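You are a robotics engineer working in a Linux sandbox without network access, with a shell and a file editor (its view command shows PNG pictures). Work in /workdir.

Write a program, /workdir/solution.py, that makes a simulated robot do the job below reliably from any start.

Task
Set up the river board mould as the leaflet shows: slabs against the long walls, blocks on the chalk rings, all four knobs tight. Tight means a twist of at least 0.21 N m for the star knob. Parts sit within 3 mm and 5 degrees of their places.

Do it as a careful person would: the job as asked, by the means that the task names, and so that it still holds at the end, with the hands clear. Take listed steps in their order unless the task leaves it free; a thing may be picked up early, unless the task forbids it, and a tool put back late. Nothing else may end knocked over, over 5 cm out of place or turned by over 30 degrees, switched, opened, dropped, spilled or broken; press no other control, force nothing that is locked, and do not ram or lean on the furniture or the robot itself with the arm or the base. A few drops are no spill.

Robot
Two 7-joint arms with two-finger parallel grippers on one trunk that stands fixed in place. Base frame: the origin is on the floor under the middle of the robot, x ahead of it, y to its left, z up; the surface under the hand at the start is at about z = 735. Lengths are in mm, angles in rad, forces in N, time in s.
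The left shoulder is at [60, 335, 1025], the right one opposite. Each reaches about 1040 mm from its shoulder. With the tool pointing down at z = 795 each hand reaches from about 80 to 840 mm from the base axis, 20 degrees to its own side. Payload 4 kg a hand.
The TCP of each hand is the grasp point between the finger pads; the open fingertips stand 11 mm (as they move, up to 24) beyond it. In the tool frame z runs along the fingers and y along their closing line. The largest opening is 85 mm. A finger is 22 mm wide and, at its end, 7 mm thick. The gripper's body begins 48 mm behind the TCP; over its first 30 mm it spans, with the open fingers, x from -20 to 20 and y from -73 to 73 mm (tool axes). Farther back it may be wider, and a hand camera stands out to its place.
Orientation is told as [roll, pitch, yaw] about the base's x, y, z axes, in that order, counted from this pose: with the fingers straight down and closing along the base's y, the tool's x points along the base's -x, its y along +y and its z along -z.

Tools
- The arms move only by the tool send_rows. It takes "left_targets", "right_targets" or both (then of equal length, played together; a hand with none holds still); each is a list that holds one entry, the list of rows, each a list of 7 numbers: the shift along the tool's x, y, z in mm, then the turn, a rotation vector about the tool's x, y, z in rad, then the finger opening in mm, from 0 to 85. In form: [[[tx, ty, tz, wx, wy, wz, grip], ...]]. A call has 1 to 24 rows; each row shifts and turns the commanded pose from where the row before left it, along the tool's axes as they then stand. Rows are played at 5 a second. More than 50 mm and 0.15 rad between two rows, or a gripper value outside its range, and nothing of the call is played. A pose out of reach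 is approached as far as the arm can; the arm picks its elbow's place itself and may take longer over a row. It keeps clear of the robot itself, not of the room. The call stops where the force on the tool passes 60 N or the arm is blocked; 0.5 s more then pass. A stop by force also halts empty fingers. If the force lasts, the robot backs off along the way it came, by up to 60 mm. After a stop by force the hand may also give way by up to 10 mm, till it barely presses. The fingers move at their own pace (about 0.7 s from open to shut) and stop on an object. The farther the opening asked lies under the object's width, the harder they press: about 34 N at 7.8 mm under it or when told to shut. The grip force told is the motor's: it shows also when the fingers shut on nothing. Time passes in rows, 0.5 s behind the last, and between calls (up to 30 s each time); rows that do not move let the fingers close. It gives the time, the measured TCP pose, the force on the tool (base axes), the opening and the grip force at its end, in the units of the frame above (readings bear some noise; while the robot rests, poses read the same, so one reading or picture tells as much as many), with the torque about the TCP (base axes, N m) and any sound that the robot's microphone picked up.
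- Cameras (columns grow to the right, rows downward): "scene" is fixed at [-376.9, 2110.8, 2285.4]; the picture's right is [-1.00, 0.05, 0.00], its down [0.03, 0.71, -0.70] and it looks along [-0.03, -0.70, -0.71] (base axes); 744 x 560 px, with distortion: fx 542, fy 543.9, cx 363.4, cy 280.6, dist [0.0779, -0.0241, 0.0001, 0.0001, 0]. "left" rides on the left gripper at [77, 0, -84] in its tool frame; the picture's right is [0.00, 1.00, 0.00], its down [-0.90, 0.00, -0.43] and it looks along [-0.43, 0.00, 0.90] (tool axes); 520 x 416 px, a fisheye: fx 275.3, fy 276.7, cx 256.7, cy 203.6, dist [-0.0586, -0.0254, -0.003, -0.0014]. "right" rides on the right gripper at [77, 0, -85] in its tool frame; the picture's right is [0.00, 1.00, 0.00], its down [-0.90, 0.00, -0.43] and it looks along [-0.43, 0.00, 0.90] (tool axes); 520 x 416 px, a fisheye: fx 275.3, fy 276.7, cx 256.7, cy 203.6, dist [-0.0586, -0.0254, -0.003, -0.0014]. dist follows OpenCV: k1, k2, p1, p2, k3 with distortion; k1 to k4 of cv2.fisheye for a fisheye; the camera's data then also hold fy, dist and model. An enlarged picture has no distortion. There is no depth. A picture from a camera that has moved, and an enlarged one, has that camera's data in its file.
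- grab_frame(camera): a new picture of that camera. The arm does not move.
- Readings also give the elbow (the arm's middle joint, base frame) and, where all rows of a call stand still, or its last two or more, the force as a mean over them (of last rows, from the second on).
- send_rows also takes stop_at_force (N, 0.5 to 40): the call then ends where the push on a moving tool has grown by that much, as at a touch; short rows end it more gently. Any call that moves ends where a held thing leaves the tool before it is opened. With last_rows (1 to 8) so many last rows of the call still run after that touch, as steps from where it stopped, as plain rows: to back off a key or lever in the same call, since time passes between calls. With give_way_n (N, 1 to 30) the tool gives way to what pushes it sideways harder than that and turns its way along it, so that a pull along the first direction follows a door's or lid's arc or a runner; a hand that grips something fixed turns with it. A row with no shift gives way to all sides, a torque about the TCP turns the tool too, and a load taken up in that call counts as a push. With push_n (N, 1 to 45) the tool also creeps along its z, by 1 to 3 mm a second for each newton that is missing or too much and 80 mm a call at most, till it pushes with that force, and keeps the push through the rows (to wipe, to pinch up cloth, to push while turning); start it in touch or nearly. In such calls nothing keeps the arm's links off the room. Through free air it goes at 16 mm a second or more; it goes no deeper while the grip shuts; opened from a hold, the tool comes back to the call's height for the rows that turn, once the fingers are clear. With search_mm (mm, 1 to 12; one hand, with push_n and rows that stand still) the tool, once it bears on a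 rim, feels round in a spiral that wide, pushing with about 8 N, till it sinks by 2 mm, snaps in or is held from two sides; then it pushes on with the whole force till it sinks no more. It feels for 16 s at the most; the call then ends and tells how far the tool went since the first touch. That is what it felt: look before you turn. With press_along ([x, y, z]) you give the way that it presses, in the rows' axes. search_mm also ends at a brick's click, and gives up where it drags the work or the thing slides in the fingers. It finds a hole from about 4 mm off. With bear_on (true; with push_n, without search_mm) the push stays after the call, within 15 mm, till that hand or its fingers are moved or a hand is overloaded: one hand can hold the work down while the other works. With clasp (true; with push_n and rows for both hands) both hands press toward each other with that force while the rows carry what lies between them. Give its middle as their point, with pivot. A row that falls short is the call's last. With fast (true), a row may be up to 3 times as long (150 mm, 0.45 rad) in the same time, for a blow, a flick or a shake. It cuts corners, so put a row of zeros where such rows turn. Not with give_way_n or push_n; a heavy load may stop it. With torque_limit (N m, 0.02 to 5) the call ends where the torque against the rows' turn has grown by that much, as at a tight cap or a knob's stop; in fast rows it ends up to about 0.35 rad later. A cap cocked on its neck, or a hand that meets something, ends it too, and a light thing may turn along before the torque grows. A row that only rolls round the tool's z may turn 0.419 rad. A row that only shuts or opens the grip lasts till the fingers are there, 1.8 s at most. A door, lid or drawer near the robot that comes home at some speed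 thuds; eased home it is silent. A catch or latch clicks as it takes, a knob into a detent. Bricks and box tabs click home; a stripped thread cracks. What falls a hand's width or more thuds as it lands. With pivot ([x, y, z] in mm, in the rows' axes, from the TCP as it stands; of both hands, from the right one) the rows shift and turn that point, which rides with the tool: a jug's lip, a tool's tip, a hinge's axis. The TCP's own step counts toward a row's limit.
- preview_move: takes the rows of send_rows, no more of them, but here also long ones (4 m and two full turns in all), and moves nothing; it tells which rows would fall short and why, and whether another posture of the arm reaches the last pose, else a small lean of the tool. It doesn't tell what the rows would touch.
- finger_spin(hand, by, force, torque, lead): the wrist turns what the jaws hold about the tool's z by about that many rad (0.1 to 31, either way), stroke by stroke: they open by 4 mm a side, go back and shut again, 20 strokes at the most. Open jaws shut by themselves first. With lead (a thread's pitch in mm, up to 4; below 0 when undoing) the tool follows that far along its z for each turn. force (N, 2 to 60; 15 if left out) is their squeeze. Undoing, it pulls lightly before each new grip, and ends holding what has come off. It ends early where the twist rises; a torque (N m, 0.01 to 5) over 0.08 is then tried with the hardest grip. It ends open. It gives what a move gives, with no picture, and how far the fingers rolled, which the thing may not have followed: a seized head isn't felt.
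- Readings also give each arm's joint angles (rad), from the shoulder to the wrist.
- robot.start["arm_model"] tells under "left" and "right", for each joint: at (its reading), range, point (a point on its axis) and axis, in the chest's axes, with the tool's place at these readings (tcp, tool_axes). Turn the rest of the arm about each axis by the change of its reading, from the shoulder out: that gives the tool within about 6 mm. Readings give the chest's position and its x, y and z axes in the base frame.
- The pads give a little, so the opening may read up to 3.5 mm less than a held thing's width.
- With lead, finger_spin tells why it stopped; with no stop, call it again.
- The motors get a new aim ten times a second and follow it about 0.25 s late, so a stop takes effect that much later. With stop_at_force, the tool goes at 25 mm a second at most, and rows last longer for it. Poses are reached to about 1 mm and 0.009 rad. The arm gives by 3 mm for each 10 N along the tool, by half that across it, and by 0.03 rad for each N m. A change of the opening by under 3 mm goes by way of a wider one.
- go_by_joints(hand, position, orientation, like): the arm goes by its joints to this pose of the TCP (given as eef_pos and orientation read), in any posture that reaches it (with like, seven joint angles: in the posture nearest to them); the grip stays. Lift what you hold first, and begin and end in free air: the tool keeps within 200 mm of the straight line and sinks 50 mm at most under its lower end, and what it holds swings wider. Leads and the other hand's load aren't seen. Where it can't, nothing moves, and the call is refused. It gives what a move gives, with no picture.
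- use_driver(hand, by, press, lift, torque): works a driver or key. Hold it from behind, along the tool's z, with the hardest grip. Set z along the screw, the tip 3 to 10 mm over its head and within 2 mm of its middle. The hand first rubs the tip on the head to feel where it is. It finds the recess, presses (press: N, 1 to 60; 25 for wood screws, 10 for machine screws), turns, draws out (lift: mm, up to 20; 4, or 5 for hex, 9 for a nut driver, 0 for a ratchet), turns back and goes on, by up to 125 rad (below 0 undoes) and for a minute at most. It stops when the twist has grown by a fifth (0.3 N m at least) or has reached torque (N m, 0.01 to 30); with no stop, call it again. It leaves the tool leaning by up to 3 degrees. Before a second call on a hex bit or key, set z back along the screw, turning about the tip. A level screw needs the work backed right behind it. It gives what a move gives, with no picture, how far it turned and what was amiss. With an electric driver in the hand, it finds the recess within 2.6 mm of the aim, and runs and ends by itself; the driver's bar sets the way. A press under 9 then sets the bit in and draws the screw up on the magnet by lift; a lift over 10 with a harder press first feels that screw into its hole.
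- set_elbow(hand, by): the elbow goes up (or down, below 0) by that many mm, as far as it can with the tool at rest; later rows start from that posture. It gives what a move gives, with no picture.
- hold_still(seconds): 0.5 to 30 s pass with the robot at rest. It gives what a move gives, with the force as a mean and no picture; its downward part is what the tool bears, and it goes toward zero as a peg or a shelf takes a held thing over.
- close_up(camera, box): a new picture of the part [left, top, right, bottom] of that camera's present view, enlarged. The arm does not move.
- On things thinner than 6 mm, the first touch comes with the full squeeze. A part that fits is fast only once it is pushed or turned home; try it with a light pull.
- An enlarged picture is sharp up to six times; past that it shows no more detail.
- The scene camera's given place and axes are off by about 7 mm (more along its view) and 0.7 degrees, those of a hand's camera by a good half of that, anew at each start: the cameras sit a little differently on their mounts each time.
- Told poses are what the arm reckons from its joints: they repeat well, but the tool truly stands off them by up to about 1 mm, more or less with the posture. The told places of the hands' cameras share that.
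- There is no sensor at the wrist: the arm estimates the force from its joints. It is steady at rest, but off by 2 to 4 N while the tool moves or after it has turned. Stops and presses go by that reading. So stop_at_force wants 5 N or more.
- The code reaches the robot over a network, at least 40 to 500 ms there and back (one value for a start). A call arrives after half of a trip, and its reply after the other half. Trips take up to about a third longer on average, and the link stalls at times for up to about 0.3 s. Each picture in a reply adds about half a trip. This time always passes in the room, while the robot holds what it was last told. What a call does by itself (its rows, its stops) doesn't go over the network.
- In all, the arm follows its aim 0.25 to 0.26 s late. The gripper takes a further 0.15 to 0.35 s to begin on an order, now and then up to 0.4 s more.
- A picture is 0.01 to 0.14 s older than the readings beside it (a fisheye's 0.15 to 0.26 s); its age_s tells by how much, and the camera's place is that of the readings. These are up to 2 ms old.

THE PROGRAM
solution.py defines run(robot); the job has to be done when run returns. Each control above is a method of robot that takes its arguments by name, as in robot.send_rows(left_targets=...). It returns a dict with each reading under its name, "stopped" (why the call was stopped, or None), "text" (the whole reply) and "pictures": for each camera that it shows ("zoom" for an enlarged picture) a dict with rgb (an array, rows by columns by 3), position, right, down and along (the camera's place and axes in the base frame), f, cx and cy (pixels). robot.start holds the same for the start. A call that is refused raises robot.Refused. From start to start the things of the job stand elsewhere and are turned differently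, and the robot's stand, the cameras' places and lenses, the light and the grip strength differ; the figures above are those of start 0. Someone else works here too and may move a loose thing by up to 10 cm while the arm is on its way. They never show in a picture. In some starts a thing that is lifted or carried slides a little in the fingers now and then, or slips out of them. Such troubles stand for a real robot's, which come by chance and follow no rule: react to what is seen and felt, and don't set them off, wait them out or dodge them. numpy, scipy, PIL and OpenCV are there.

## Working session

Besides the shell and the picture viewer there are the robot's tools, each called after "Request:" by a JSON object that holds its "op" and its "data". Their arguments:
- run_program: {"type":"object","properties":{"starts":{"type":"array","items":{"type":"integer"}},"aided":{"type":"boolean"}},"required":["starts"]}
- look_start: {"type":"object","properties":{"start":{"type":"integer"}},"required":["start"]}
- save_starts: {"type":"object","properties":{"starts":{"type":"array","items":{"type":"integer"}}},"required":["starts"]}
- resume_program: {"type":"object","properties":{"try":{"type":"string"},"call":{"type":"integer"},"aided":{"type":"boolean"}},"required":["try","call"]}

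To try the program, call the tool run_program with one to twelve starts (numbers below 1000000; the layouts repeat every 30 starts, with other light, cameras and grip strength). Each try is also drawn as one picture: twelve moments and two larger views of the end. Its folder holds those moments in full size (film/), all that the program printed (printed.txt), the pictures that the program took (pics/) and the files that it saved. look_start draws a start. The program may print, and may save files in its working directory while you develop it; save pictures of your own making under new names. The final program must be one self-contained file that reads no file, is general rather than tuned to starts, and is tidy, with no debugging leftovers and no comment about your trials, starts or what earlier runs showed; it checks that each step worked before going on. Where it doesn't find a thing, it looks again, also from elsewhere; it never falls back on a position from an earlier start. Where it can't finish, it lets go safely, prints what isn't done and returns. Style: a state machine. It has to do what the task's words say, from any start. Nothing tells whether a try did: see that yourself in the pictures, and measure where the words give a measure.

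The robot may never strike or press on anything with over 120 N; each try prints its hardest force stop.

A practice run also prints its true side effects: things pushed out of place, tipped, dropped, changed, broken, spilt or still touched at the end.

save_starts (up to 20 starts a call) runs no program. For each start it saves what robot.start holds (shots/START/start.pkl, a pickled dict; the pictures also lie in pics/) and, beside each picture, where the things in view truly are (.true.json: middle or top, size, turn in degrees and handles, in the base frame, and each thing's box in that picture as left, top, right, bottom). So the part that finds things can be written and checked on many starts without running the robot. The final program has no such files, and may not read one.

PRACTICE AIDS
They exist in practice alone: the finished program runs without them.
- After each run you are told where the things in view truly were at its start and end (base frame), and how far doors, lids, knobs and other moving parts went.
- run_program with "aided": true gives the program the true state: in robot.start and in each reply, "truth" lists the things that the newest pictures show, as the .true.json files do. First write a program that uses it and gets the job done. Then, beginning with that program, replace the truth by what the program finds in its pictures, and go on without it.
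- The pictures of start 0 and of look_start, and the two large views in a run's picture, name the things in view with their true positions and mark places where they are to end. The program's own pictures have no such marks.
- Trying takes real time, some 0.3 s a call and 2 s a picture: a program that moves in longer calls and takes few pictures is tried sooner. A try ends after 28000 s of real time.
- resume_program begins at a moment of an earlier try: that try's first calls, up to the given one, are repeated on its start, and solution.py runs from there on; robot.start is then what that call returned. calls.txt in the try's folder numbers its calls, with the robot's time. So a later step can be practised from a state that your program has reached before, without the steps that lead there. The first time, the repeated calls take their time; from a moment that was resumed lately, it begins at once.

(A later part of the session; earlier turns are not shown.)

```bash
cd /workdir; cat src/a_geom.py src/b_view.py src/c_edges.py
```

```text
# ---------------------------------------------------------------- rigid frames

EX, EY, EZ = np.eye(3)
TOOL_DOWN = np.diag([-1.0, 1.0, -1.0])
LATTICE = np.array(list(itertools.product(np.linspace(-1, 1, 5), repeat=3)))


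def turn(vector):
    """Rotation matrix of a rotation vector."""
    return Rotation.from_rotvec(np.array(vector, float)).as_matrix()


def turn_of(rot):
    return Rotation.from_matrix(rot).as_rotvec()


def about(axis, degrees):
    return turn(np.asarray(axis) * math.radians(degrees))


def frame(place=(0, 0, 0), rot=None):
    pose = np.eye(4)
    pose[:3, 3] = place
    if rot is not None:
        pose[:3, :3] = rot
    return pose


def inverse(pose):
    return frame(-pose[:3, :3].T @ pose[:3, 3], pose[:3, :3].T)


def carry(pose, points):
    return np.asarray(points, float) @ pose[:3, :3].T + pose[:3, 3]


def shifted(pose, by):
    return frame(pose[:3, 3] + by, pose[:3, :3])


def unit(vectors):
    vectors = np.asarray(vectors, float)
    return vectors / (np.linalg.norm(vectors, axis=-1, keepdims=True) + 1e-12)


def size(vector):
    return float(np.linalg.norm(vector))


def angle_between(a, b):
    return math.degrees(math.acos(np.clip(unit(a) @ unit(b), -1, 1)))


def apart(a, b):
    """The distance and the angle in degrees between two poses."""
    return size(a[:3, 3] - b[:3, 3]), math.degrees(size(turn_of(a[:3, :3].T @ b[:3, :3])))


def part_way(a, b, share):
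    return frame(a[:3, 3] + share * (b[:3, 3] - a[:3, 3]), turn(share * turn_of(b[:3, :3] @ a[:3, :3].T)) @ a[:3, :3])


def heading(vector):
    return math.degrees(math.atan2(vector[1], vector[0]))


def wrapped(degrees, period=360.0):
    return (degrees + period / 2) % period - period / 2


def swing(a, b):
    """The least rotation that takes direction a to direction b."""
    return turn(unit(np.cross(a, b)) * math.radians(angle_between(a, b)))


def pointing_down(place, yaw):
    return frame(place, about(EZ, yaw) @ TOOL_DOWN)


def box_between(low, high, pose=None):
    """An oriented box: its pose and its half sizes."""
    low, high = np.minimum(low, high).astype(float), np.maximum(low, high).astype(float)
    middle = frame((low + high) / 2)
    return (middle if pose is None else pose @ middle), (high - low) / 2


def placed(boxes, pose):
    return [(pose @ middle, half) for middle, half in boxes]


def hidden_by(boxes, eye, points, margin=0.0):
    """Which of the points lie behind one of the boxes, seen from the eye."""
    hidden = np.zeros(len(points), bool)
    for middle, half in boxes:
        start = (eye - middle[:3, 3]) @ middle[:3, :3]
        way = (points - eye) @ middle[:3, :3] + 1e-9
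        a, b = (-half - margin - start) / way, (half + margin - start) / way
        enter, leave = np.minimum(a, b).max(1), np.maximum(a, b).min(1)
        hidden |= (enter < leave) & (leave > 0) & (enter < 1 - 3.0 / np.linalg.norm(way, axis=1))
    return hidden


def ramp(values, low, high):
    return np.clip((values - low) / (high - low), 0, 1)


# ---------------------------------------------------------------- pictures

class View:
    """One picture of a hand camera, with the state of that hand when it was taken."""

    def __init__(self, picture, arm):
        self.arm, self.lens = arm, {k: v for k, v in picture.items() if k != "rgb"}
        self.rgb = cv2.GaussianBlur(np.asarray(picture["rgb"], np.float32), (0, 0), 0.6)
        self.tool = told_camera(picture) @ inverse(arm.told_mount)
        self.gap = arm.gap
        self.clear = self.clear_pixels()

    @property
    def camera(self):
        return self.tool @ self.arm.mount

    @property
    def eye(self):
        return self.camera[:3, 3]

    def tint(self):
        """Red over green and blue over green as logarithms, and the brightness, all free of the camera's cast."""
        rgb = self.rgb / self.arm.white / np.percentile(self.rgb.mean(2)[self.clear > 0], 75) + 0.04
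        return np.float32([np.log(rgb[..., 0] / rgb[..., 1]), np.log(rgb[..., 2] / rgb[..., 1]), rgb.mean(2)])

    def clear_pixels(self):
        """1 where the picture shows the room, 0 on its border and on the gripper."""
        v, u = np.indices(self.rgb.shape[:2])
        clear = np.zeros(u.shape, np.uint8)
        clear[4:-4, 4:-4] = 1
        if self.lens.get("model") == "fisheye":
            clear[np.hypot(u - self.lens["cx"], v - self.lens["cy"]) > 0.92 * self.lens["f"]] = 0
        for middle, half in gripper_boxes(self.gap)[:-1]:
            corners = carry(inverse(self.arm.mount) @ middle, LATTICE * (half + 1.5))
            for y in (-0.75, -0.25, 0.25, 0.75):
                pixels = project(self.lens, corners[(np.abs(LATTICE[:, 1] - y) < 0.3) & (corners[:, 2] > 5)])
                cv2.fillConvexPoly(clear, cv2.convexHull(np.round(pixels).astype(np.int32)), 0)
        return clear.astype(np.float32)

    def beside(self, clouds):
        """0 where the picture shows one of these convex clouds of points, else 1."""
        mask = np.ones(self.clear.shape, np.float32)
        for cloud in clouds:
            cv2.fillConvexPoly(mask, cv2.convexHull(np.round(self.pixels(cloud)).astype(np.int32)), 0)
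        return cv2.erode(mask, np.ones((3, 3), np.uint8))

    def pixels(self, points):
        return project(self.lens, carry(inverse(self.camera), points))

    def shows(self, pixels):
        return self.sample(pixels, self.clear) > 0.99

    def sample(self, pixels, image=None):
        flat = np.asarray(pixels, np.float32).reshape(-1, 2)
        count = len(flat)
        flat = np.resize(flat, (count // 1024 + 1, 1024, 2))
        image = self.rgb if image is None else image
        values = cv2.remap(image, flat, None, cv2.INTER_LINEAR, borderMode=cv2.BORDER_REPLICATE)
        return values.reshape(-1, *image.shape[2:])[:count].reshape(*pixels.shape[:-1], *image.shape[2:])


def told_camera(picture):
    u, _, v = np.linalg.svd(np.array([picture["right"], picture["down"], picture["along"]]).T)
    return frame(picture["position"], u @ v)


def project(lens, points):
    """Pixel indices of points given in the camera's own frame."""
    x, y, z = points[..., 0], points[..., 1], points[..., 2]
    if lens.get("model") == "fisheye":
        radius = np.hypot(x, y) + 1e-9
        angle = np.minimum(np.arctan2(radius, z), 1.3)
        k, square = lens["dist"], angle * angle
        scale = angle * (1 + square * (k[0] + square * (k[1] + square * (k[2] + square * k[3])))) / radius
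    else:
        scale = 1 / np.maximum(z, 1e-3)
    return np.stack([lens["cx"] - 0.5 + lens["f"] * x * scale,
                     lens["cy"] - 0.5 + lens.get("fy", lens["f"]) * y * scale], -1)


# ---------------------------------------------------------------- edge models and their fit

SHARP, ROUND = 0, 1
EDGE_REDUNDANCY = 8.0


def edge_rows(points, tangents, face_a, face_b, outward, kind=SHARP, sign=0, weight=1.0):
    """Edge samples as rows. Sign is +1 where the picture is brighter outside; the last column is the edge's radius."""
    columns = [np.broadcast_to(c, points.shape) for c in (points, tangents, face_a, face_b, outward)]
    return np.hstack(columns + [np.tile([kind, sign, weight, 1.0], (len(points), 1))])


def along_outline(outline, step):
    """Points, tangents and outward normals along an anticlockwise polygon."""
    corners = np.c_[outline, np.zeros(len(outline))]
    sides = np.roll(corners, -1, 0) - corners
    lengths = np.linalg.norm(sides, axis=1)
    counts = np.ceil(lengths / step).astype(int)
    which = np.repeat(np.arange(len(sides)), counts)
    share = np.concatenate([(np.arange(n) + 0.5) / n for n in counts])
    tangents = unit(sides[which])
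    return corners[which] + sides[which] * share[:, None], tangents, np.cross(tangents, EZ)


def rim(outline, z, up, step=5.0, sign=0, weight=1.0):
    """The edge between a level face, looking up or down, and the sides under its outline."""
    points, tangents, normals = along_outline(outline, step)
    return edge_rows(points + z * EZ, tangents, up * EZ, normals, normals + up * EZ, SHARP, sign, weight)


def mark(outline, z, up, sign=0, step=5.0, weight=1.0):
    """The outline of a hole or of a printed patch in a level face."""
    points, tangents, normals = along_outline(outline, step)
    return edge_rows(points + z * EZ, tangents, up * EZ, up * EZ, normals, SHARP, sign, weight)


def uprights(outline, low, high, step=5.0, sign=0, weight=1.0):
    """The upright edges of a prism; those of a rounded side only show as its contour."""
    corners = np.c_[outline, np.zeros(len(outline))]
    after = np.cross(unit(np.roll(corners, -1, 0) - corners), EZ)
    count = max(2, round((high - low) / step))
    heights = (low + (high - low) * (np.arange(count) + 0.5) / count)[:, None] * EZ
    return np.vstack([edge_rows(corner + heights, EZ, a, b, a + b, SHARP if a @ b < 0.5 else ROUND, sign, weight)
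                      for corner, a, b in zip(corners, np.roll(after, 1, 0), after) if np.cross(a, b)[2] > 0])


def prism(outline, low, high, step=5.0):
    return np.vstack([rim(outline, high, 1, step), rim(outline, low, -1, step), uprights(outline, low, high, step)])


def surface_points(outline, low, high, step=1.2):
    """Points that cover a prism."""
    border = along_outline(outline, step)[0]
    grid = np.mgrid[border[:, 0].min():border[:, 0].max():step, border[:, 1].min():border[:, 1].max():step]
    face = [[*p, 0] for p in grid.reshape(2, -1).T if cv2.pointPolygonTest(np.float32(outline), tuple(p), False) > 0]
    heights = np.linspace(low, high, math.ceil((high - low) / step) + 1)
    return np.vstack([border + z * EZ for z in heights] + [face + z * EZ for z in (low, high)])


def circle(radius, x=0.0, y=0.0, count=36):
    angles = np.arange(count) * 2 * np.pi / count
    return np.c_[x + radius * np.cos(angles), y + radius * np.sin(angles)]


def rectangle(x0, x1, y0, y1):
    return np.array([[x0, y0], [x1, y0], [x1, y1], [x0, y1]], float)


def visible_edges(view, edges, pose, blockers=()):
    """The edge samples that a view shows: their rows, places, tangents and search directions."""
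    eye = (view.eye - pose[:3, 3]) @ pose[:3, :3]
    rays = unit(eye - edges[:, :3])
    a, b = (rays * edges[:, 6:9]).sum(1), (rays * edges[:, 9:12]).sum(1)
    edges = edges[np.where(edges[:, 15] == ROUND, a * b <= 0, np.maximum(a, b) > 0.12)]
    points = carry(pose, edges[:, :3])
    keep = view.shows(view.pixels(points))
    keep[keep] = ~hidden_by(blockers, view.eye, points[keep])
    edges, points = edges[keep], points[keep]
    tangents = edges[:, 3:6] @ pose[:3, :3].T
    across = unit(np.cross(tangents, points - view.eye))
    across *= np.where((across * (edges[:, 12:15] @ pose[:3, :3].T)).sum(1) < 0, -1, 1)[:, None]
    return edges, points - across * rounding(edges, eye, across @ pose[:3, :3])[:, None], tangents, across


def rounding(edges, eye, across):
    """How far inward each edge shows because it is slightly rounded, as a contour or between two faces in view."""
    a, b = edges[:, 6:9], edges[:, 9:12]
    corner = ((a + b) * across).sum(1)
    contour = ((eye - edges[:, :3]) * a).sum(1) * ((eye - edges[:, :3]) * b).sum(1) < 0
    return edges[:, 18] * ((a * b).sum(1) < 0.5) * np.where(contour, corner - 1, 0.29 * corner)


def find_edges(view, edges, pose, reach, blockers=()):
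    """Search across each visible edge sample. Gives places, directions, offsets, strengths and noise in mm."""
    edges, points, tangents, across = visible_edges(view, edges, pose, blockers)
    if not len(points):
        return points, across, np.zeros(0), np.zeros(0), np.zeros(0), edges
    pixels = view.pixels(points)
    per_mm = view.pixels(points + across) - pixels
    scale = np.linalg.norm(per_mm, axis=1)
    lengthwise = unit(view.pixels(points + tangents) - pixels)
    reach = np.maximum(reach * scale, 1.6)
    half = min(60, math.ceil(reach.max() / 0.6))
    step = reach / half
    offsets = step[:, None] * np.arange(-half - 1, half + 2)
    line = pixels[:, None] + offsets[..., None] * unit(per_mm)[:, None]
    colours = sum(view.sample(line + side * lengthwise[:, None]) for side in (-1.2, 0, 1.2)) / 3
    slope = np.gradient(np.log(colours + 25), axis=1) / step[:, None, None]
    sign = edges[:, 16:17]
    response = np.linalg.norm(slope, axis=2) * ((sign == 0) | (sign * slope.sum(2) > 0))
    inner = response[:, 1:-1]
    peaks = (inner >= response[:, :-2]) & (inner > response[:, 2:])
    merit = peaks * np.sqrt(inner) * np.exp(-0.7 * (offsets[:, 1:-1] / reach[:, None]) ** 2)
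    rows, best = np.arange(len(points)), merit.argmax(1) + 1
    strength = np.clip((response[rows, best] - 0.012) / 0.04, 0, 1) * (merit.max(1) > 0)
    found = offsets[rows, best] + step * crest_near(np.linalg.norm(np.gradient(colours, axis=1), axis=2), best)
    return points, across, found / scale, strength, np.hypot(0.45 / scale, 0.12), edges


def crest_near(profiles, index):
    """How far from an index, to a fraction, each profile has its nearest crest."""
    rows = np.arange(len(profiles))
    around = np.clip(index[:, None] + np.arange(-1, 2), 1, profiles.shape[1] - 2)
    top = around[rows, profiles[rows[:, None], around].argmax(1)]
    before, peak, after = (profiles[rows, top + k] for k in (-1, 0, 1))
    return top - index + np.clip(0.5 * (before - after) / np.minimum(before - 2 * peak + after, -1e-9), -0.7, 0.7)


def twist_rows(points, directions, centre):
    """How far each point moves along its direction for a small shift and turn about the centre."""
    return np.hstack([directions, np.cross(points - centre, directions)])


def robust_step(rows, offsets, weights, noise, spread, prior, pull):
    """Least squares with outliers weighted down, against a prior (information matrix, wanted step)."""
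    step = np.zeros(rows.shape[1])
    for tolerance in (spread, spread / 2, spread / 3, spread / 4):
        misfit = (offsets - rows @ step) / np.maximum(noise, tolerance)
        weighted = rows.T * (weights / noise ** 2 / (1 + misfit ** 2) ** 2)
        step = np.linalg.solve(weighted @ rows + prior, weighted @ offsets + prior @ pull)
    return step


def stiffness(shift, tilt, axes=np.eye(3)):
    """A prior from the play in mm and degrees along and about the given axes."""
    play = np.r_[np.broadcast_to(shift, 3), np.radians(np.broadcast_to(tilt, 3))]
    both = np.kron(np.eye(2), axes)
    return both @ np.diag(EDGE_REDUNDANCY / play ** 2) @ both.T


def level_play(shift, turned=None):
    """The prior for something that lies level and may have shifted and turned by so many mm and degrees."""
    return stiffness([shift, shift, 0.02], [0.02, 0.02, turned or shift / 2])


RESTING, LEANING = level_play(8, 10), stiffness([8, 8, 3], 10)


def fit_pose(edges, pose, views, reaches, prior, blockers=()):
    """Move a model onto its edges in the views. Gives the pose and the share of its edges that were found."""
    anchor = pose
    if not views:
        return pose, 0.0
    for reach in reaches:
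        found = [find_edges(view, edges, pose, reach, blockers) for view in views]
        points, across, offsets, strength, noise, rows = (np.concatenate(part) for part in zip(*found))
        if len(points) < 8:
            return pose, 0.0
        pull = np.r_[anchor[:3, 3] - pose[:3, 3], turn_of(anchor[:3, :3] @ pose[:3, :3].T)]
        terms = twist_rows(points, across, pose[:3, 3])
        step = robust_step(terms, offsets, strength * rows[:, 17], noise, reach, prior, pull)
        pose = frame(pose[:3, 3] + step[:3], turn(step[3:]) @ pose[:3, :3])
    return pose, share_found(offsets - terms @ step, strength, noise, rows)


def edges_as_seen(edges, pose, view, blockers):
    """The edges that a view shows of a model at a known pose, each moved to where it shows."""
    _, across, offsets, strength, _, rows = find_edges(view, edges, pose, 1.5, blockers)
    rows[:, :3] += across * offsets[:, None] @ pose[:3, :3]
    return rows[strength > 0.5]


def fit_mount(arm, edges, pose, views, reaches):
    """Fit the camera's place on the hand together with the pose of a level model that all the views show."""
    prior = block_diag(stiffness(5.0, 0.5), stiffness([20, 20, 0.05], [0.02, 0.02, 5]))
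    for reach in reaches:
        terms, found = [], []
        for view in views:
            points, across, *rest = find_edges(view, edges, pose, reach)
            on_hand = -twist_rows(points, across, view.eye) @ np.kron(np.eye(2), view.camera[:3, :3])
            terms.append(np.hstack([on_hand, twist_rows(points, across, pose[:3, 3])]))
            found.append(rest)
        offsets, strength, noise, rows = (np.concatenate(part) for part in zip(*found))
        back = inverse(arm.mount) @ arm.told_mount
        pull = np.r_[back[:3, 3], turn_of(back[:3, :3]), 0, 0, PLATE_Z - pose[2, 3], turn_of(swing(pose[:3, 2], EZ))]
        step = robust_step(np.vstack(terms), offsets, strength * rows[:, 17], np.hypot(noise, 0.25), reach, prior, pull)
        arm.mount = arm.mount @ frame(step[:3], turn(step[3:6]))
        pose = frame(pose[:3, 3] + step[6:9], turn(step[9:]) @ pose[:3, :3])
    return pose, share_found(offsets - np.vstack(terms) @ step, strength, noise, rows)


def share_found(misfit, strength, noise, rows):
    close = np.exp(-0.5 * (misfit / (0.25 + 1.3 * noise)) ** 2)
    return float((close * strength) @ rows[:, 17] / rows[:, 17].sum())
```

```bash
cd /workdir; cat src/d_parts.py src/e_find.py; cat build.py ed.py
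```

```text
# ---------------------------------------------------------------- the kit and the gripper, in mm

TABLE_Z, BOARD_Z, PLATE_Z = 735.0, 753.0, 769.0
STUD_X, STUD_Y, STUD_HEIGHT = 68.0, 55.0, 61.0
STUDS = [(sx * STUD_X, sy * STUD_Y) for sy in (-1, 1) for sx in (-1, 1)]
GROOVE_Y, RECESS_Y, RECESS_DEPTH = 108.0, -152.0, 3.0
PLATE_OUTLINE, PLATE_MIDDLE = rectangle(-85, 85, -175, 135), np.array([0.0, -20.0, 0.0])
BOARD_OUTLINE, TO_TABLE_EDGE = rectangle(-165, 165, -375, 375), 200.0
TUB_LENGTH, TUB_WIDTH, TUB_Z, CLOTH_Z = 310.0, 240.0, 820.0, 765.0
SLAB_BACK, RING_Y = -23.0, -5.0
LIVE_EDGE = [(100, 15.3), (90, 17.5), (80, 19.3), (70, 20.7), (60, 21.3), (50, 21.5), (40, 22.3), (30, 24.0),
             (20, 25.3), (10, 25.3), (0, 24.0), (-10, 21.0), (-20, 17.0), (-30, 14.3), (-40, 14.0), (-50, 14.7),
             (-60, 15.3), (-80, 15.5), (-100, 15.3)]
KNOB_FLATS, KNOB_TIPS, KNOB_PITCH = 27.6, 31.9, 1.0
FINGER_THICKNESS = 14.0


def tip_reach(gap):
    """How far the fingertips stand beyond the TCP at an opening."""
    return min(24.3, math.sqrt(56.9 ** 2 - (gap / 2 - 5.4) ** 2) - 32.1)


def gripper_boxes(gap):
    """The gripper, the wrist and the camera as boxes in the tool frame; the first four are the fingers."""
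    tip, half = tip_reach(gap), gap / 2
    sided = [([-11, half, tip - 38], [11, half + 7.5, tip]),
             ([-9, half + 7, tip - 38], [9, half + FINGER_THICKNESS, tip - 5]),
             ([-19.5, half, tip - 56], [19.5, half + 16, tip - 38]),
             ([-14, half + 10, tip - 56], [14, half + 28, tip - 38]),
             ([-19.5, min(half, 8), -90], [19.5, 61 + 0.15 * gap, tip - 56])]
    boxes = [box_between(np.multiply(low, [1, s, 1]), np.multiply(high, [1, s, 1]))
             for low, high in sided for s in (-1, 1)]
    return boxes + [box_between([-32, -42, -100], [32, 42, -60.5]), box_between([-46, -46, -300], [46, 46, -100])]


@functools.cache
def gripper_points(gap):
    """Points on the gripper, its wrist and its camera; all but the fingers are taken a little larger."""
    points = []
    for index, (middle, half) in enumerate(gripper_boxes(gap) + [box_between([40, -16, -118], [100, 16, -74])]):
        half = half + (0 if index < 4 else 2)
        step = 3 if index < 4 else 5 if index < 10 else 12
        grid = np.stack(np.meshgrid(*[np.linspace(-h, h, math.ceil(2 * h / step) + 1) for h in half]), -1).reshape(-1, 3)
        points.append(carry(middle, grid[np.isclose(np.abs(grid), half).any(1)]))
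    return np.vstack(points)


def plate_edges(studs_from=3.0):
    studs = [uprights(circle(2.8, x, y), studs_from, STUD_HEIGHT - 3, 2.5) for x, y in STUDS]
    return np.vstack([rim(PLATE_OUTLINE, 0, 1, 8, sign=-1), mark(circle(17, 0, RECESS_Y), 0, 1, sign=1)] + studs)


def long_wall_marks():
    return [mark(circle(4, x, 0, 16), 20 * up, up, weight=2) for x in (-STUD_Y, STUD_Y) for up in (-1, 1)]


def slab_marks():
    return [mark(circle(radius, x, RING_Y), 11, 1, sign)
            for x in (-STUD_Y, STUD_Y) for radius, sign in ((13.0, 1), (14.3, -1))]


def bar_marks():
    return [mark(circle(4.3, x, 0, 20), 5 * up, up, sign=1) for x in (-STUD_X, STUD_X) for up in (-1, 1)]


def knob_marks():
    return [mark(circle(6.8), 10, 1, sign=-1, weight=2), mark(circle(3.4, count=16), 10, 1, sign=1, weight=2),
            mark(circle(3.2, count=16), -10, -1, sign=1)]


def level_marks():
    return [mark(circle(3.7, count=16), 7.5, 1, sign=-1), mark(circle(7.2), 7.5, 1, sign=-1),
            mark(circle(7.7), 7.5, 1, sign=1)]


def grooved_outline():
    notches = [(sx * x, y) for sx in (1, -1) for x, y in [(115, 8), (115, 3), (101, 3), (101, 8)][::sx]]
    return np.array([(-125, -8), (125, -8), (125, 8)] + notches + [(-125, 8)], float)


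def star_outline():
    angles = np.arange(72) * np.pi / 36
    radii = 14.95 - 1.35 * np.cos(6 * angles)
    return np.c_[radii * np.cos(angles), radii * np.sin(angles)]


def tub_outline(length, width, corner=30.0):
    arc = circle(corner, count=24)
    return arc + np.sign(arc + 1e-3 * np.roll(arc, -1, 0)) * [length / 2 - corner, width / 2 - corner]


def tub_edges():
    return np.vstack([mark(tub_outline(TUB_LENGTH - 7, TUB_WIDTH - 7, 26), 0, 1, 1, 8),
                      mark(tub_outline(TUB_LENGTH, TUB_WIDTH), 0, 1, -1, 8)])


def is_red(red, blue, light):
    return ramp(red + blue / 2, 0.2, 0.38)


def is_walnut(red, blue, light):
    return ramp(red + blue / 2, 0.04, 0.1) * ramp(red + blue / 2, 0.42, 0.3)


def is_blue(red, blue, light):
    return ramp(blue - red, 0.3, 0.6)


def is_green(red, blue, light):
    return ramp(blue, -0.25, -0.5) * ramp(red, 0, -0.08)


def is_pine(red, blue, light):
    return ramp(red - blue, 0.14, 0.24) * ramp(np.abs(red + blue / 2), 0.12, 0.06)


def is_grey(red, blue, light):
    return ramp(np.abs(red) + np.abs(blue), 0.28, 0.14)


def is_black(red, blue, light):
    brass = ramp(blue, -0.3, -0.45) * ramp(red, -0.03, 0.05)
    dark = ramp(light - 0.8 * np.minimum(blue, 0), 0.8, 0.4)
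    return np.maximum(brass, dark * ramp(np.abs(red) + np.maximum(blue, 0), 0.26, 0.16))


class Kind:
    """A sort of part: prisms (outline, low, high) with marks on them, and a colour.

    It looks the same after a turn of `period` degrees, and the fingers reach down its sides by one of `depths`.
    """

    def __init__(self, name, prisms, colour, marks, period, depths, edge_radius=1.0):
        self.name, self.colour, self.depths = name, colour, depths
        self.spins = range(0, 360, period)
        self.cloud = np.vstack([surface_points(*layer) for layer in prisms])
        low, high = self.cloud.min(0), self.cloud.max(0)
        self.length, self.width, self.height = np.round(high - low, 1)
        self.hull = (low + high) / 2 + LATTICE * (high - low) / 2
        self.round = self.length < 40
        step = 1.5 if self.round else 4.0
        self.body = np.vstack([prism(*layer, step) for layer in prisms])
        self.body[:, 18] = edge_radius
        self.edges = np.vstack([self.body, *marks])
        self.box = box_between(low * 0.8, high * 0.8) if self.round else box_between(low, high)

    @property
    def seated_edges(self):
        """The edges to go by in the mould, where studs stand in the holes of the long walls."""
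        return self.body if self is LONG_WALL else self.edges

    def lying(self, rot, foot):
        """The pose in which the part, turned like this, touches a level floor with its middle over a point of it."""
        return frame(foot + min(-(self.cloud @ rot[2]).min(), KNOB_FLATS / 2 if self is KNOB else math.inf) * EZ, rot)

    @property
    def rests(self):
        """The tilts at which it can lie on a level floor."""
        return {KNOB: (0, 57, 90, 180), SLAB: (0, 90, 180)}.get(self, (0, 90))

    def settled(self, rot):
        """The nearest way to lie on a level floor."""
        side = unit(rot[2] * [self.round, 1, 0])
        ups = [math.cos(tilt) * EZ + math.sin(tilt) * side for tilt in np.radians(self.rests)]
        return swing(rot @ max(ups, key=lambda up: up @ rot[2]), EZ) @ rot


LONG_WALL = Kind("long wall", [(grooved_outline(), -20, 20)], is_red, long_wall_marks(), 360, (27, 18))
SHORT_WALL = Kind("short wall", [(rectangle(-64, 64, -6, 6), -20, 20)], is_red, (), 180, (27, 18))
SLAB = Kind("slab", [(np.array([(-100, SLAB_BACK), (100, SLAB_BACK)] + LIVE_EDGE), -11, 11)], is_walnut,
            slab_marks(), 360, (14, 8))
BLOCK = Kind("block", [(circle(12, count=48), -9, 9)], is_blue, (), 15, (13,), 2.0)
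BAR = Kind("clamp bar", [(rectangle(-86, 86, -12, 12), -5, 5)], is_grey, bar_marks(), 180, (8,))
KNOB = Kind("knob", [(star_outline(), 1, 10), (circle(9), -10, 1)], is_black, knob_marks(), 15, (13,), 2.5)
LEVEL = Kind("spirit level", [(circle(16, count=48), -7.5, 7)], is_green, level_marks(), 15, (8.5,))
KIT = {LONG_WALL: 2, SHORT_WALL: 2, SLAB: 2, BLOCK: 4, BAR: 2, KNOB: 4, LEVEL: 1}


class Slot:
    """A place that the leaflet shows, in the plate's frame. What guides the part in rises `entry` above it."""

    def __init__(self, name, kind, place, yaw, entry):
        self.name, self.kind, self.entry = f"{name} {kind.name}".strip(), kind, entry
        self.pose = frame(place, about(EZ, yaw))


SIDES, ENDS = {"near": -1, "far": 1}, {"right": -1, "left": 1}
CORNERS = {f"{side} {end}": (x, y) for side, x in SIDES.items() for end, y in ENDS.items()}
LEAFLET = ([Slot(name, LONG_WALL, (STUD_X * x, 0, 20), 90 * x, STUD_HEIGHT) for name, x in SIDES.items()]
           + [Slot(name, SHORT_WALL, (0, GROOVE_Y * y, 20), 0, 40) for name, y in ENDS.items()]
           + [Slot(name, SLAB, (37 * x, 0, 11), 90 * x, 40) for name, x in SIDES.items()]
           + [Slot(name, BLOCK, (42 * x, STUD_Y * y, 31), 0, 0) for name, (x, y) in CORNERS.items()]
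           + [Slot(name, BAR, (0, STUD_Y * y, 45), 0, 21) for name, y in ENDS.items()]
           + [Slot(name, KNOB, (STUD_X * x, STUD_Y * y, 60), 0, 11) for name, (x, y) in CORNERS.items()]
           + [Slot("", LEVEL, (0, RECESS_Y, 7.5 - RECESS_DEPTH), 0, RECESS_DEPTH)])
# ---------------------------------------------------------------- finding things in pictures

class Chart:
    """A level grid over a part of the table, onto which pictures are laid."""

    def __init__(self, views, low, high, cell):
        self.views, self.cell = views, cell
        self.xy = np.stack(np.meshgrid(np.arange(low[0], high[0], cell), np.arange(low[1], high[1], cell),
                                       indexing="ij"), -1)

    def layers(self, images, z, slant=1.35):
        """The images as they fall on the level z, and where each of them tells something."""
        points = np.dstack([self.xy, np.full(self.xy.shape[:2], z)])
        layers, seen = [], []
        for view, image in zip(self.views, images):
            pixels = view.pixels(points)
            layers.append(view.sample(pixels, image))
            seen.append(view.shows(pixels) & (np.linalg.norm(self.xy - view.eye[:2], axis=2) < slant * (view.eye[2] - z)))
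        return np.array(layers), np.array(seen)

    def coloured(self, colour, z):
        """How well the pictures agree that something of this colour lies at the level z."""
        return agreed(*self.layers([colour(*view.tint) for view in self.views], z))

    def share(self, colour, z):
        """The share of the pictures that show this colour at the level z."""
        layers, seen = self.layers([colour(*view.tint) for view in self.views], z)
        return (layers * seen).sum(0) / np.maximum(seen.sum(0), 1)

    def stencil(self, length, width, yaw, band):
        """A turned rectangle (with no width, a disc) and the band round it, each summing to one."""
        reach = math.ceil((math.hypot(length, width) / 2 + 1.5 * band) / self.cell)
        offsets = np.moveaxis(np.mgrid[-reach:reach + 1, -reach:reach + 1], 0, -1) * self.cell @ about(EZ, yaw)[:2, :2]
        out = (np.abs(offsets) - [length / 2, width / 2]).max(2) if width else np.linalg.norm(offsets, axis=2) - length / 2
        inside = np.clip(0.5 - out / self.cell, 0, 1)
        around = np.clip(0.5 - (out - band) / self.cell, 0, 1) - inside
        return inside / inside.sum(), around / around.sum()

    def peaks(self, score, least, apart):
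        """The cells where the score is highest within a distance, best first."""
        tops = (score > least) & (score >= cv2.dilate(score, np.ones([2 * round(apart / self.cell) + 1] * 2, np.uint8)))
        return sorted(map(tuple, np.argwhere(tops)), key=lambda cell: -score[cell])

    def patches(self, image, length, width, least, band=8.0):
        """Where a rectangle of this size stands out in the image: score, place and yaw, best first."""
        yaws = np.arange(0, 180, math.degrees(min(0.1, 12 / length)))
        scores = np.array([spread_over(image, np.subtract(*self.stencil(length, width, yaw, band))) for yaw in yaws])
        score, best = scores.max(0), scores.argmax(0)
        return [(score[cell], self.xy[cell], yaws[best[cell]]) for cell in self.peaks(score, least, 12)]

    def spots(self, image, diameter, least):
        """The same for a disc, which has to stand out on all its sides."""
        inside, around = self.stencil(diameter, 0, 0, 8.0)
        bearings = np.arctan2(*(np.indices(around.shape) - len(around) // 2))
        sides = [around * np.maximum(0, np.cos(bearings - angle)) ** 2 for angle in np.arange(8) * np.pi / 4]
        beside = np.array([spread_over(image, side / side.sum()) for side in sides])
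        score = spread_over(image, inside) - (beside.mean(0) + beside.max(0)) / 2
        return [(score[cell], self.xy[cell], 0.0) for cell in self.peaks(score, least, 12)]


def agreed(layers, seen):
    count = seen.sum(0)
    mean = (layers * seen).sum(0) / np.maximum(count, 1)
    return np.float32((mean + np.where(seen, layers, 1).min(0) * (count > 0)) / 2)


def spread_over(image, stencil):
    return cv2.filter2D(np.float32(image), -1, np.float32(stencil), borderType=cv2.BORDER_REPLICATE)


def spot_plate(views):
    """The pose of the white plate on the wooden board, roughly, or None."""
    chart = Chart(views, (150, -550), (950, 550), 5.0)
    warmth = [np.log((view.rgb[..., 0] + 10) / (view.rgb[..., 2] + 10)) for view in views]
    layers, seen = chart.layers(warmth, PLATE_Z, 3.0)
    layers -= np.array([np.percentile(layer[where], 30) for layer, where in zip(layers, seen)])[:, None, None]
    share = seen / np.maximum(seen.sum(0), 1)
    white = (np.exp(-(layers / 0.17) ** 2) * share).sum(0) + 0.6 * ~seen.any(0)
    wood = (np.exp(-((layers - 0.42) / 0.2) ** 2) * share).sum(0)
    best, pose = 0.12, None
    for yaw in np.arange(-90, 90, 3.0):
        inside, around = chart.stencil(170, 310, yaw, 20)
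        score = spread_over(white, inside) ** 3 * spread_over(wood, around)
        cell = np.unravel_index(score.argmax(), score.shape)
        if score[cell] > best:
            best, pose = score[cell], frame([*chart.xy[cell], PLATE_Z], about(EZ, yaw)) @ frame(-PLATE_MIDDLE)
    return pose


def fit_camera(arm, plate, views):
    """Set the arm's camera mount and white balance from views of the plate. Gives the plate's pose and the fit."""
    fits = []
    for shift in ((0, 0, 0), (0, 12, 0), (0, -12, 0), (10, 0, 0), (-10, 0, 0)):
        arm.mount = arm.told_mount
        pose, _ = fit_mount(arm, rim(PLATE_OUTLINE, 0, 1, 8, sign=-1), plate @ frame(shift), views, (12, 10, 8, 6, 4, 3, 2))
        fits.append((*fit_mount(arm, plate_edges(), pose, views, (2, 1.5, 1.5, 1, 1, 1)), arm.mount))
        if fits[-1][1] > 0.85:
            break
    pose, quality, arm.mount = max(fits, key=lambda fit: fit[1])
    for view in views:
        view.clear = view.clear_pixels()
    arm.white = white_of(views, pose)
    return pose, quality


def white_of(views, plate):
    """The colour that the white plate has in these views."""
    points = carry(plate, [[x, y, 0] for x in range(-50, 51, 10) for y in range(-120, 121, 10)])
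    colours = np.vstack([view.sample(view.pixels(points))[view.shows(view.pixels(points))] for view in views])
    colours = colours[colours.max(1) <= max(245, np.percentile(colours.max(1), 10))]
    return np.median(colours / colours.mean(1, keepdims=True), 0)


def best_views(views, place, count=5):
    """The views that show a place from nearest and most steeply."""
    showing = [view for view in views if view.shows(view.pixels(place[None]))[0]]
    return sorted(showing, key=lambda view: size(view.eye - place) ** 2 / (view.eye[2] - place[2]))[:count]


def colour_match(kind, pose, views, blockers=()):
    """The share of a part's upper side that has its colour in the views."""
    points = carry(pose, kind.cloud[::len(kind.cloud) // 150] * 0.75)
    shares = []
    for view in views:
        pixels = view.pixels(points)
        clear = view.shows(pixels) & ~hidden_by(blockers, view.eye, points)
        shares.append(kind.colour(*view.sample(pixels[clear], np.dstack(view.tint)).T))
    shares = np.concatenate(shares + [[]])
    return float(shares.mean()) if len(shares) else 0.0


def bar_guesses(chart, highest):
    """Poses of bars from pairs of dark holes in bright grey."""
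    levels = np.arange(TABLE_Z + 10, highest, 6.0)
    around = chart.stencil(13, 0, 0, 3)[1]
    ring = np.uint8(around > around.max() / 2)
    scores = []
    for z in levels:
        light, seen = chart.layers([cv2.GaussianBlur(view.tint[2], (0, 0), 1) for view in chart.views], z, 1.0)
        contrast = np.array([np.clip(1 - (layer + 0.1) / (cv2.erode(layer, ring) + 0.1), 0, 1) for layer in light])
        scores.append(agreed(contrast, seen) * ramp(spread_over(chart.coloured(is_grey, z), around), 0.4, 0.8))
    score, best = np.max(scores, 0), np.argmax(scores, 0)
    holes = [(score[cell], np.r_[chart.xy[cell], levels[best[cell]]]) for cell in chart.peaks(score, 0.03, 8)[:30]]
    pairs = [(min(s, t), a, b) for (s, a), (t, b) in itertools.combinations(holes, 2) if abs(size(a - b) - 2 * STUD_X) < 7]
    return [frame((a + b) / 2 - BAR.height / 2 * EZ, swing(unit((a - b) * [1, 1, 0]), a - b) @ about(EZ, heading(a - b)))
            for _, a, b in sorted(pairs, key=lambda pair: -pair[0])[:6]]


def guesses(kind, chart):
    """Rough poses at which an upright part of this kind may lie, best first."""
    if kind is BAR:
        return bar_guesses(chart, PLATE_Z + 16)
    found = []
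    for floor in (BOARD_Z, TABLE_Z + 3, PLATE_Z, PLATE_Z + 18):
        image = chart.coloured(kind.colour, floor + kind.height - (4 if kind.round else 0))
        peaks = (chart.spots(image, kind.length - 2, 0.12 if kind is KNOB else 0.2) if kind.round else
                 chart.patches(image, kind.length, min(kind.width, 42), 0.3))
        found += [(score, frame([*xy, floor + kind.height / 2], about(EZ, yaw))) for score, xy, yaw in peaks[:40]]
    return [pose for _, pose in sorted(found, key=lambda entry: -entry[0])]


def tumbled_guesses(kind, chart, known):
    """Rough poses of a long part that has fallen, from the space that all views show in its colour beside known parts."""
    if kind is BAR:
        return bar_guesses(chart, PLATE_Z + 70)
    clouds = [carry(part.pose, part.kind.hull) for part in known if part.kind.colour is kind.colour]
    images = [kind.colour(*view.tint) * view.beside(clouds) for view in chart.views]
    levels = np.arange(TABLE_Z + 4, PLATE_Z + 80, 6.0)
    volume = np.array([agreed(*chart.layers(images, z)) for z in levels])
    level, row, column = np.nonzero(volume > 0.6)
    points, found = np.c_[chart.xy[row, column], levels[level]], []
    for _, xy, yaw in chart.patches(volume.max(0), 0.9 * kind.length, 36, 0.2):
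        near = points[(np.abs((points[:, :2] - xy) @ about(EZ, yaw)[:2, :2]) < (kind.length / 2 + 12, 32)).all(1)]
        if len(near) > 50:
            axis = np.linalg.eigh(np.cov(near.T))[1][:, -1]
            found.append(frame(near.mean(0), swing(axis * [1, 1, 0], axis) @ about(EZ, heading(axis))))
    return found


def spaced(poses):
    """The poses without those that lie close to an earlier one."""
    kept = []
    for pose in poses:
        if all(size(pose[:2, 3] - other[:2, 3]) > 14 for other in kept):
            kept.append(pose)
    return kept


def best_fit(kind, starts, views, blockers, prior, reach=6.0, edges=None, known=0.0):
    """Fit a part from several first guesses. Gives the best pose and how well edges and colour agree with it.

    Glare can wash a colour out, so for a part that is known to be there the colour counts as at least that good.
    """
    edges = kind.edges if edges is None else edges
    rough = [fit_pose(edges, start, views, reach * np.array([1, 0.7, 0.45, 0.3]), prior, blockers) for start in starts]
    rough.sort(key=lambda fit: -fit[1] * (0.3 + colour_match(kind, fit[0], views, blockers)))
    fine = [fit_pose(edges, pose, views, (1.5, 1.0, 1.0), prior, blockers) for pose, _ in rough[:3]]
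    rated = [(pose, share * max(known, ramp(colour_match(kind, pose, views, blockers), 0.2, 0.6))) for pose, share in fine]
    return max(rated, key=lambda fit: fit[1])


def grooves_sorted(kind, pose, views):
    """The pose, turned end for end if it is a long wall's and the views show the grooves on its other side."""
    if kind is not LONG_WALL:
        return pose
    x, y, z = kind.edges[:, :3].T
    grooves = kind.edges[(np.abs(np.abs(x) - GROOVE_Y) < 7.1) & (y > 2) & (y < 7.9) & (z > 19.9)]
    ways = spun(pose, 0, 180)
    this, other = (fit_pose(grooves, way, views, (1.5, 1.0), stiffness(0.3, 0.01))[1] for way in ways)
    return ways[other > this + 0.15]


def spun(pose, *angles):
    return [pose @ frame(rot=about(EZ, angle)) for angle in angles]


def first_spins(kind):
    """The turns about its upright axis that the fit of a part has to start from."""
    return {SLAB: (0, 180), KNOB: (0, 20, 40)}.get(kind, (0,))


def tipped_turns(kind, tilt, guess):
    """The ways in which a round part can lie at a tilt, beginning with the way that it is guessed to lean."""
    first = heading(guess[:3, 2])
    return [about(EZ, first + yaw) @ about(EY, tilt) @ about(EZ, spin)
            for yaw in range(0, 360 if tilt < 180 else 30, 30) for spin in ((0, 30) if kind is KNOB else (0,))]


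def polished(fit, again):
    """A fit, made again from round its own result for as long as that gains."""
    better = again(fit[0])
    return polished(better, again) if better[1] > fit[1] + 0.01 else fit


def fit_round(kind, starts, views, blockers, prior):
    """Fit a round part. Its edges are short, so a fit that is not clear is tried again from round itself."""
    def nudged(pose):
        ways = [frame(pose[:3, 3] + shift, about(EZ, yaw) @ pose[:3, :3])
                for shift in (0 * EX, 5 * EX, -5 * EX, 5 * EY, -5 * EY) for yaw in (-25, 0, 25)]
        return best_fit(kind, ways + spun(pose, 30), views, blockers, prior, 4.0)

    fit = best_fit(kind, starts, views, blockers, prior)
    return polished(fit, nudged) if 0.2 < fit[1] < 0.6 else fit


def fit_tumbled(kind, guess, views, blockers):
    """Fit a long part that may lie with any of its sides up."""
    nudges = [frame(shift) for shift in np.vstack([np.diag([8, 4, 4]), np.diag([-8, -4, -4]), 22 * EX, -22 * EX])]
    nudges += [frame(rot=about(EX, roll)) for roll in (-30, -12, 0, 12, 30)]

    def nudged(pose):
        return best_fit(kind, [pose @ nudge for nudge in nudges], views, blockers, stiffness(8, 10))

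    def merit(fit):
        """A slab's underside has no rings that could be missed, so it fits more easily."""
        return fit[1] + 0.15 * (kind is SLAB and fit[0][2, 2] > 0.7)

    fits = [nudged(way @ frame(rot=about(EX, roll))) for way in spun(guess, *first_spins(kind))
            for roll in range(0, 360 if kind in (LONG_WALL, SLAB) else 180, 90)]
    return max((polished(fit, nudged) for fit in sorted(fits, key=merit)[-3:]), key=merit)


def regions(chart, image, least_area):
    """The enclosing rectangles (pose, length, width) of the large connected regions of an image, largest first."""
    mask = cv2.morphologyEx(np.uint8(image > 0.4), cv2.MORPH_OPEN, np.ones((3, 3), np.uint8))
    outlines = cv2.findContours(mask, cv2.RETR_EXTERNAL, cv2.CHAIN_APPROX_NONE)[0]
    found = []
    for outline in sorted(outlines, key=cv2.contourArea, reverse=True):
        if cv2.contourArea(outline) * chart.cell ** 2 > least_area:
            middle, sides, yaw = cv2.minAreaRect(np.float32(chart.xy[outline[:, 0, 1], outline[:, 0, 0]]))
            found.append((frame([*middle, 0], about(EZ, yaw)), *sides))
    return found


def slide_onto(edges, starts, views, reach):
    """Fit a level outline from several first guesses. Gives the best pose and the share of edges found."""
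    prior = stiffness([50, 50, 0.05], [0.01, 0.01, 20])
    return max((fit_pose(edges, start, views, reach * np.array([1, 0.7, 0.5, 0.3, 0.2, 0.12]), prior)
                for start in starts), key=lambda fit: fit[1])


import glob,sys
s=''.join(open(f).read() for f in ['/workdir/src/_head.py']+sorted(glob.glob('/workdir/src/[a-z]*.py')))
for a in sys.argv[1:]: s+=open(a).read()
open('/workdir/solution.py','w').write(s.rstrip()+'\n');compile(s,'s','exec');print(len(s.split('\n')),'lines')
def sub(p,a,b):
    p='/workdir/'+p;s=open(p).read();assert s.count(a)==1,(p,a[:60],s.count(a));open(p,'w').write(s.replace(a,b))
def between(p,a,b,new):
    p='/workdir/'+p;s=open(p).read();assert s.count(a)==1,(p,a[:60],s.count(a));i=s.index(a);j=s.index(b,i+1) if b else len(s);open(p,'w').write(s[:i]+new+s[j:])
```

```bash
cd /workdir; cat trace.py; cat st.py; ls; ls runs* 2>/dev/null | head -5
```

```text
# ---- development tracing
import pickle, time, io, sys, os
np.set_printoptions(precision=2, suppress=True, linewidth=220)
_OUT = open('out.txt', 'w'); _LOG = open('log.pks', 'wb'); _N = [0, 0]; _T = [0.0]
def say(*a): _print(*a, file=_OUT, flush=True)
_print = print
_SAID = set()
def print(*a):
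    say('!!', *a)
    if a not in _SAID: _SAID.add(a); _print(('%.0f ' % _T[0]) + ' '.join(map(str, a))[:110])
def pz(p): return 'None' if p is None else f"{p[:3,3]} yaw {heading(p[:3,0]):.1f} up {p[:3,2]*100}"
def dump(kind, **kw): pickle.dump(dict(kind=kind, call=_N[0], **kw), _LOG); _LOG.flush()
def _who():
    f = sys._getframe(2); n = []
    while f and len(n) < 2:
        if f.f_code.co_name not in ('play', '_play', 'move', 'wait', '_read', 'read', '_vinit', 'look', '<listcomp>', 'step', '_step', 'run'): n.append(f.f_code.co_name)
        f = f.f_back
    return '<'.join(n)
_read0 = Arm.read
def _read(s, r):
    _read0(s, r); h = s.side; _T[0] = r['time']
    extra = [l for l in r.get('text', '').split('\n') if l and not l.startswith(('time', 'left_', 'right_', 'chest', 'left joints', 'right joints'))]
    say(' #%d' % _N[0], r['time'], _who(), h[0], r[h+'_eef_pos'], r[h+'_orientation'], 'F', r[h+'_force'], 'M', r[h+'_moment'], 'gap', r[h+'_finger_gap'], r[h+'_grasp_force'], 'q', np.array(r[h+'_joint angles']), ' | '.join(extra)[:330] if _N[0] else '')
Arm.read = _read
_play0 = Arm.play
def _play(s, poses, *a, **k):
    r = _play0(s, poses, *a, **k)
    if len(poses): say('     err', s.tool[:3, 3] - poses[-1][:3, 3], np.degrees(turn_of(s.tool[:3, :3] @ poses[-1][:3, :3].T)), len(poses))
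    return r
Arm.play = _play
_vinit0 = View.__init__
def _vinit(s, picture, arm):
    _vinit0(s, picture, arm); s.number = _N[1]; _N[1] += 1
    dump('view', cam=picture, hand=arm.side, gap=arm.gap, told_mount=arm.told_mount, mount=arm.mount, white=arm.white, tag=_who(), number=s.number)
    say(' view', s.number, _who(), arm.side[0], picture.get('model', 'zoom'))
View.__init__ = _vinit
class _Robot:
    def __init__(s, r): s.r = r; s.start = r.start; s.Refused = r.Refused
    def __getattr__(s, n):
        def f(**kw):
            _N[0] += 1
            return getattr(s.r, n)(**kw)
        return f
class _P(pickle.Pickler):
    def persistent_id(s, o):
        if isinstance(o, Kind): return ('kind', o.name)
        if isinstance(o, Slot): return ('slot', o.name)
        if isinstance(o, _Robot): return ('robot',)
        if isinstance(o, View): return ('view', o.number, o.arm.side)
        if isinstance(o, type) and o.__name__ in globals() and globals()[o.__name__] is o and o.__name__ != 'Rotation': return ('class', o.__name__)
        if type(o) in (Plan, Drop, Drag): return ('nt', type(o).__name__, o._asdict())
    def reducer_override(s, o):
        if type(o) in (Job, Arm, Bench, Part, Hold, Strokes, Screwing): return (object.__new__, (type(o),), o.__dict__)
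        return NotImplemented
_step0 = Job.step
def _step(s, state):
    b = io.BytesIO(); _P(b).dump(s); dump('job', state=state.name, job=b.getvalue(), views=_N[1], time=_T[0])
    t = time.process_time(); say('==', state.name, '#%d' % _N[0], 't %.0f' % _T[0])
    new = _step0(s, state); p = s.part
    if state.name in ('CALIBRATE', 'SURVEY', 'SEARCH', 'FIND_MOULD') and s.bench:
        say('   plate', pz(s.bench.plate))
        for q in s.bench.loose(): say('   part', q.kind.name, pz(q.pose), '%.2f' % q.rating)
    elif state.name in ('CHOOSE', 'APPROACH') and s.plan:
        P = s.plan; say('   plan', P.part.kind.name, pz(P.part.pose), 'r%.2f' % P.part.rating, P.arm.side, 'cost %.1f' % P.cost, 'hold', P.hold.pose[:3, 3], 'lean', P.hold.lean, 'roll', P.hold.roll, 'open %.0f/%.0f/%.0f' % (P.hold.width, P.opening, P.drop.opening), P.drop.slot and P.drop.slot.name)
    elif p and s.bench: say('   ', p.kind.name, pz(inverse(s.bench.plate) @ p.pose), 'r%.2f' % p.rating, p.slot and p.slot.name, '| plate', pz(s.bench.plate)[:38], p.screwing and 'turned %.0f h %.1f' % (p.screwing.turned, p.screwing.height) or '')
    if state.name == 'INSPECT':
        for q in s.bench.parts: say('   seen', q.kind.name, (inverse(s.bench.plate) @ q.pose)[:3, 3], q.slot and q.slot.name)
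    say('   cpu %.1f' % (time.process_time() - t))
    return new
Job.step = _step
_fh0 = Bench.fit_held
def _fh(s, part, tool, views):
    a = part.pose; r = _fh0(s, part, tool, views)
    try: return r
    finally: say('   held', 'SLID' if r else '', 'shift', (part.pose[:3, 3] - a[:3, 3]) @ tool[:3, :3], 'turn', np.degrees(turn_of(part.pose[:3, :3] @ a[:3, :3].T)) @ tool[:3, :3], 'r%.2f' % part.rating)
Bench.fit_held = _fh
exec(open('/workdir/restore.py').read()) if 'RESUME' in globals() or 'CASES' in globals() else None
_run0 = run
def run(robot):
    t = time.time()
    try:
        if 'CASES' in globals():
            for c in CASES:
                if any(l['kind'] == 'job' and l['call'] == c['RESUME'][1] and abs(l['time'] - robot.start['time']) < 1.5 for l in records(c['RESUME'][0])): globals().update(c)
            assert 'RESUME' in globals(), robot.start['time']
        if 'RESUME' in globals():
            job, state, rec = restore(*RESUME, _Robot(robot)); _N[:] = rec['call'], rec['views']
            for v in {*job.views, *(v for q in job.bench.parts for v in q.views)}: dump('view', **{k: x for k, x in v.log.items() if k not in ('kind', 'call')})
            state = State[globals().get('START', state.name)]
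            while state is not State.DONE and state.name not in globals().get('STOP_AT', ()) and job.setbacks < globals().get('MAXS', 99) and not globals().get('UNTIL', lambda job: False)(job): state = job.step(state)
        else: _run0(_Robot(robot))
    except BaseException:
        import traceback; say(traceback.format_exc()); _print(traceback.format_exc()[-300:])
    import resource; _print('real %.0f cpu %.0f mem %d' % (time.time() - t, time.process_time(), resource.getrusage(0).ru_maxrss // 1024))
import sys,re
run,a,b=sys.argv[1],int(sys.argv[2]),int(sys.argv[3]);o=[];n=0
for l in open(f'/workdir/runs/{run}/out.txt'):
    m=re.match(r'== (\w+) #(\d+)',l)
    if m:
        n=int(m.group(2))
        if a<=n<=b and m.group(1) in ('SEARCH','SURVEY','HAND_OVER','PUT_ASIDE','SET_DOWN','DRAG','FIND_MOULD','INSPECT','FINISH'): o.append(f'{m.group(1)}#{n}')
        last=m.group(1)
    elif a<=n<=b:
        if l.startswith('!!'): o.append('!!'+l[3:70].strip())
        m=re.match(r'   plan (.*?) \[(.*?)\].* (left|right) cost (\S+).* lean (\S+) roll (\S+) open \S+ (.*)',l)
        if m and last=='APPROACH': o.append(f'\n#{n} {m[1]} {m[3][0]} c{m[4]} L{m[5]}'+(f' R{m[6]}' if m[6]!='0' else '')+' >'+m[7].replace(m[1],'').strip())
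print(' '.join(o))
a.txt
b.txt
ba0.py
ba1.py
build.py
common.py
d5r.npy
dev.py
e1.py
ed.py
geo.py
geo2.py
geo3.py
geo4.py
geo5.py
lay.py
lay.txt
lg.py
m2.pkl
o1.txt
o2.txt
p1.py
pics
pl.py
restore.py
runs
sh.py
sheet.py
shots
solution.py
src
src_024
src_032
st.py
start0
t1.py
t10.py
t11.py
t12.py
t13.py
t14.py
t15.py
t16.py
t17.py
t18.py
t19.py
t2.py
t20.py
t21.py
t22.py
t23.py
t24.py
t25.py
t26.py
t27.py
t28.py
t3.py
t30.py
t31.py
t32.py
t33.py
t34.py
t35.py
t36.py
t37.py
t38.py
t4.py
t40.py
t41.py
t42.py
t43.py
t44.py
t45.py
t46.py
t47.py
t48.py
t49.py
t5.py
t50.py
t6.py
t7.py
t8.py
t9.py
tmp_a.py
trace.py
x2.py
x3.py
x4.py
x5.py
x6.py
x7.py
x8.py
x9.py
xb2.py
xbase.py
xm.py
xr.py
020_start0
021_start120
021_start121
021_start122
021_start123
```

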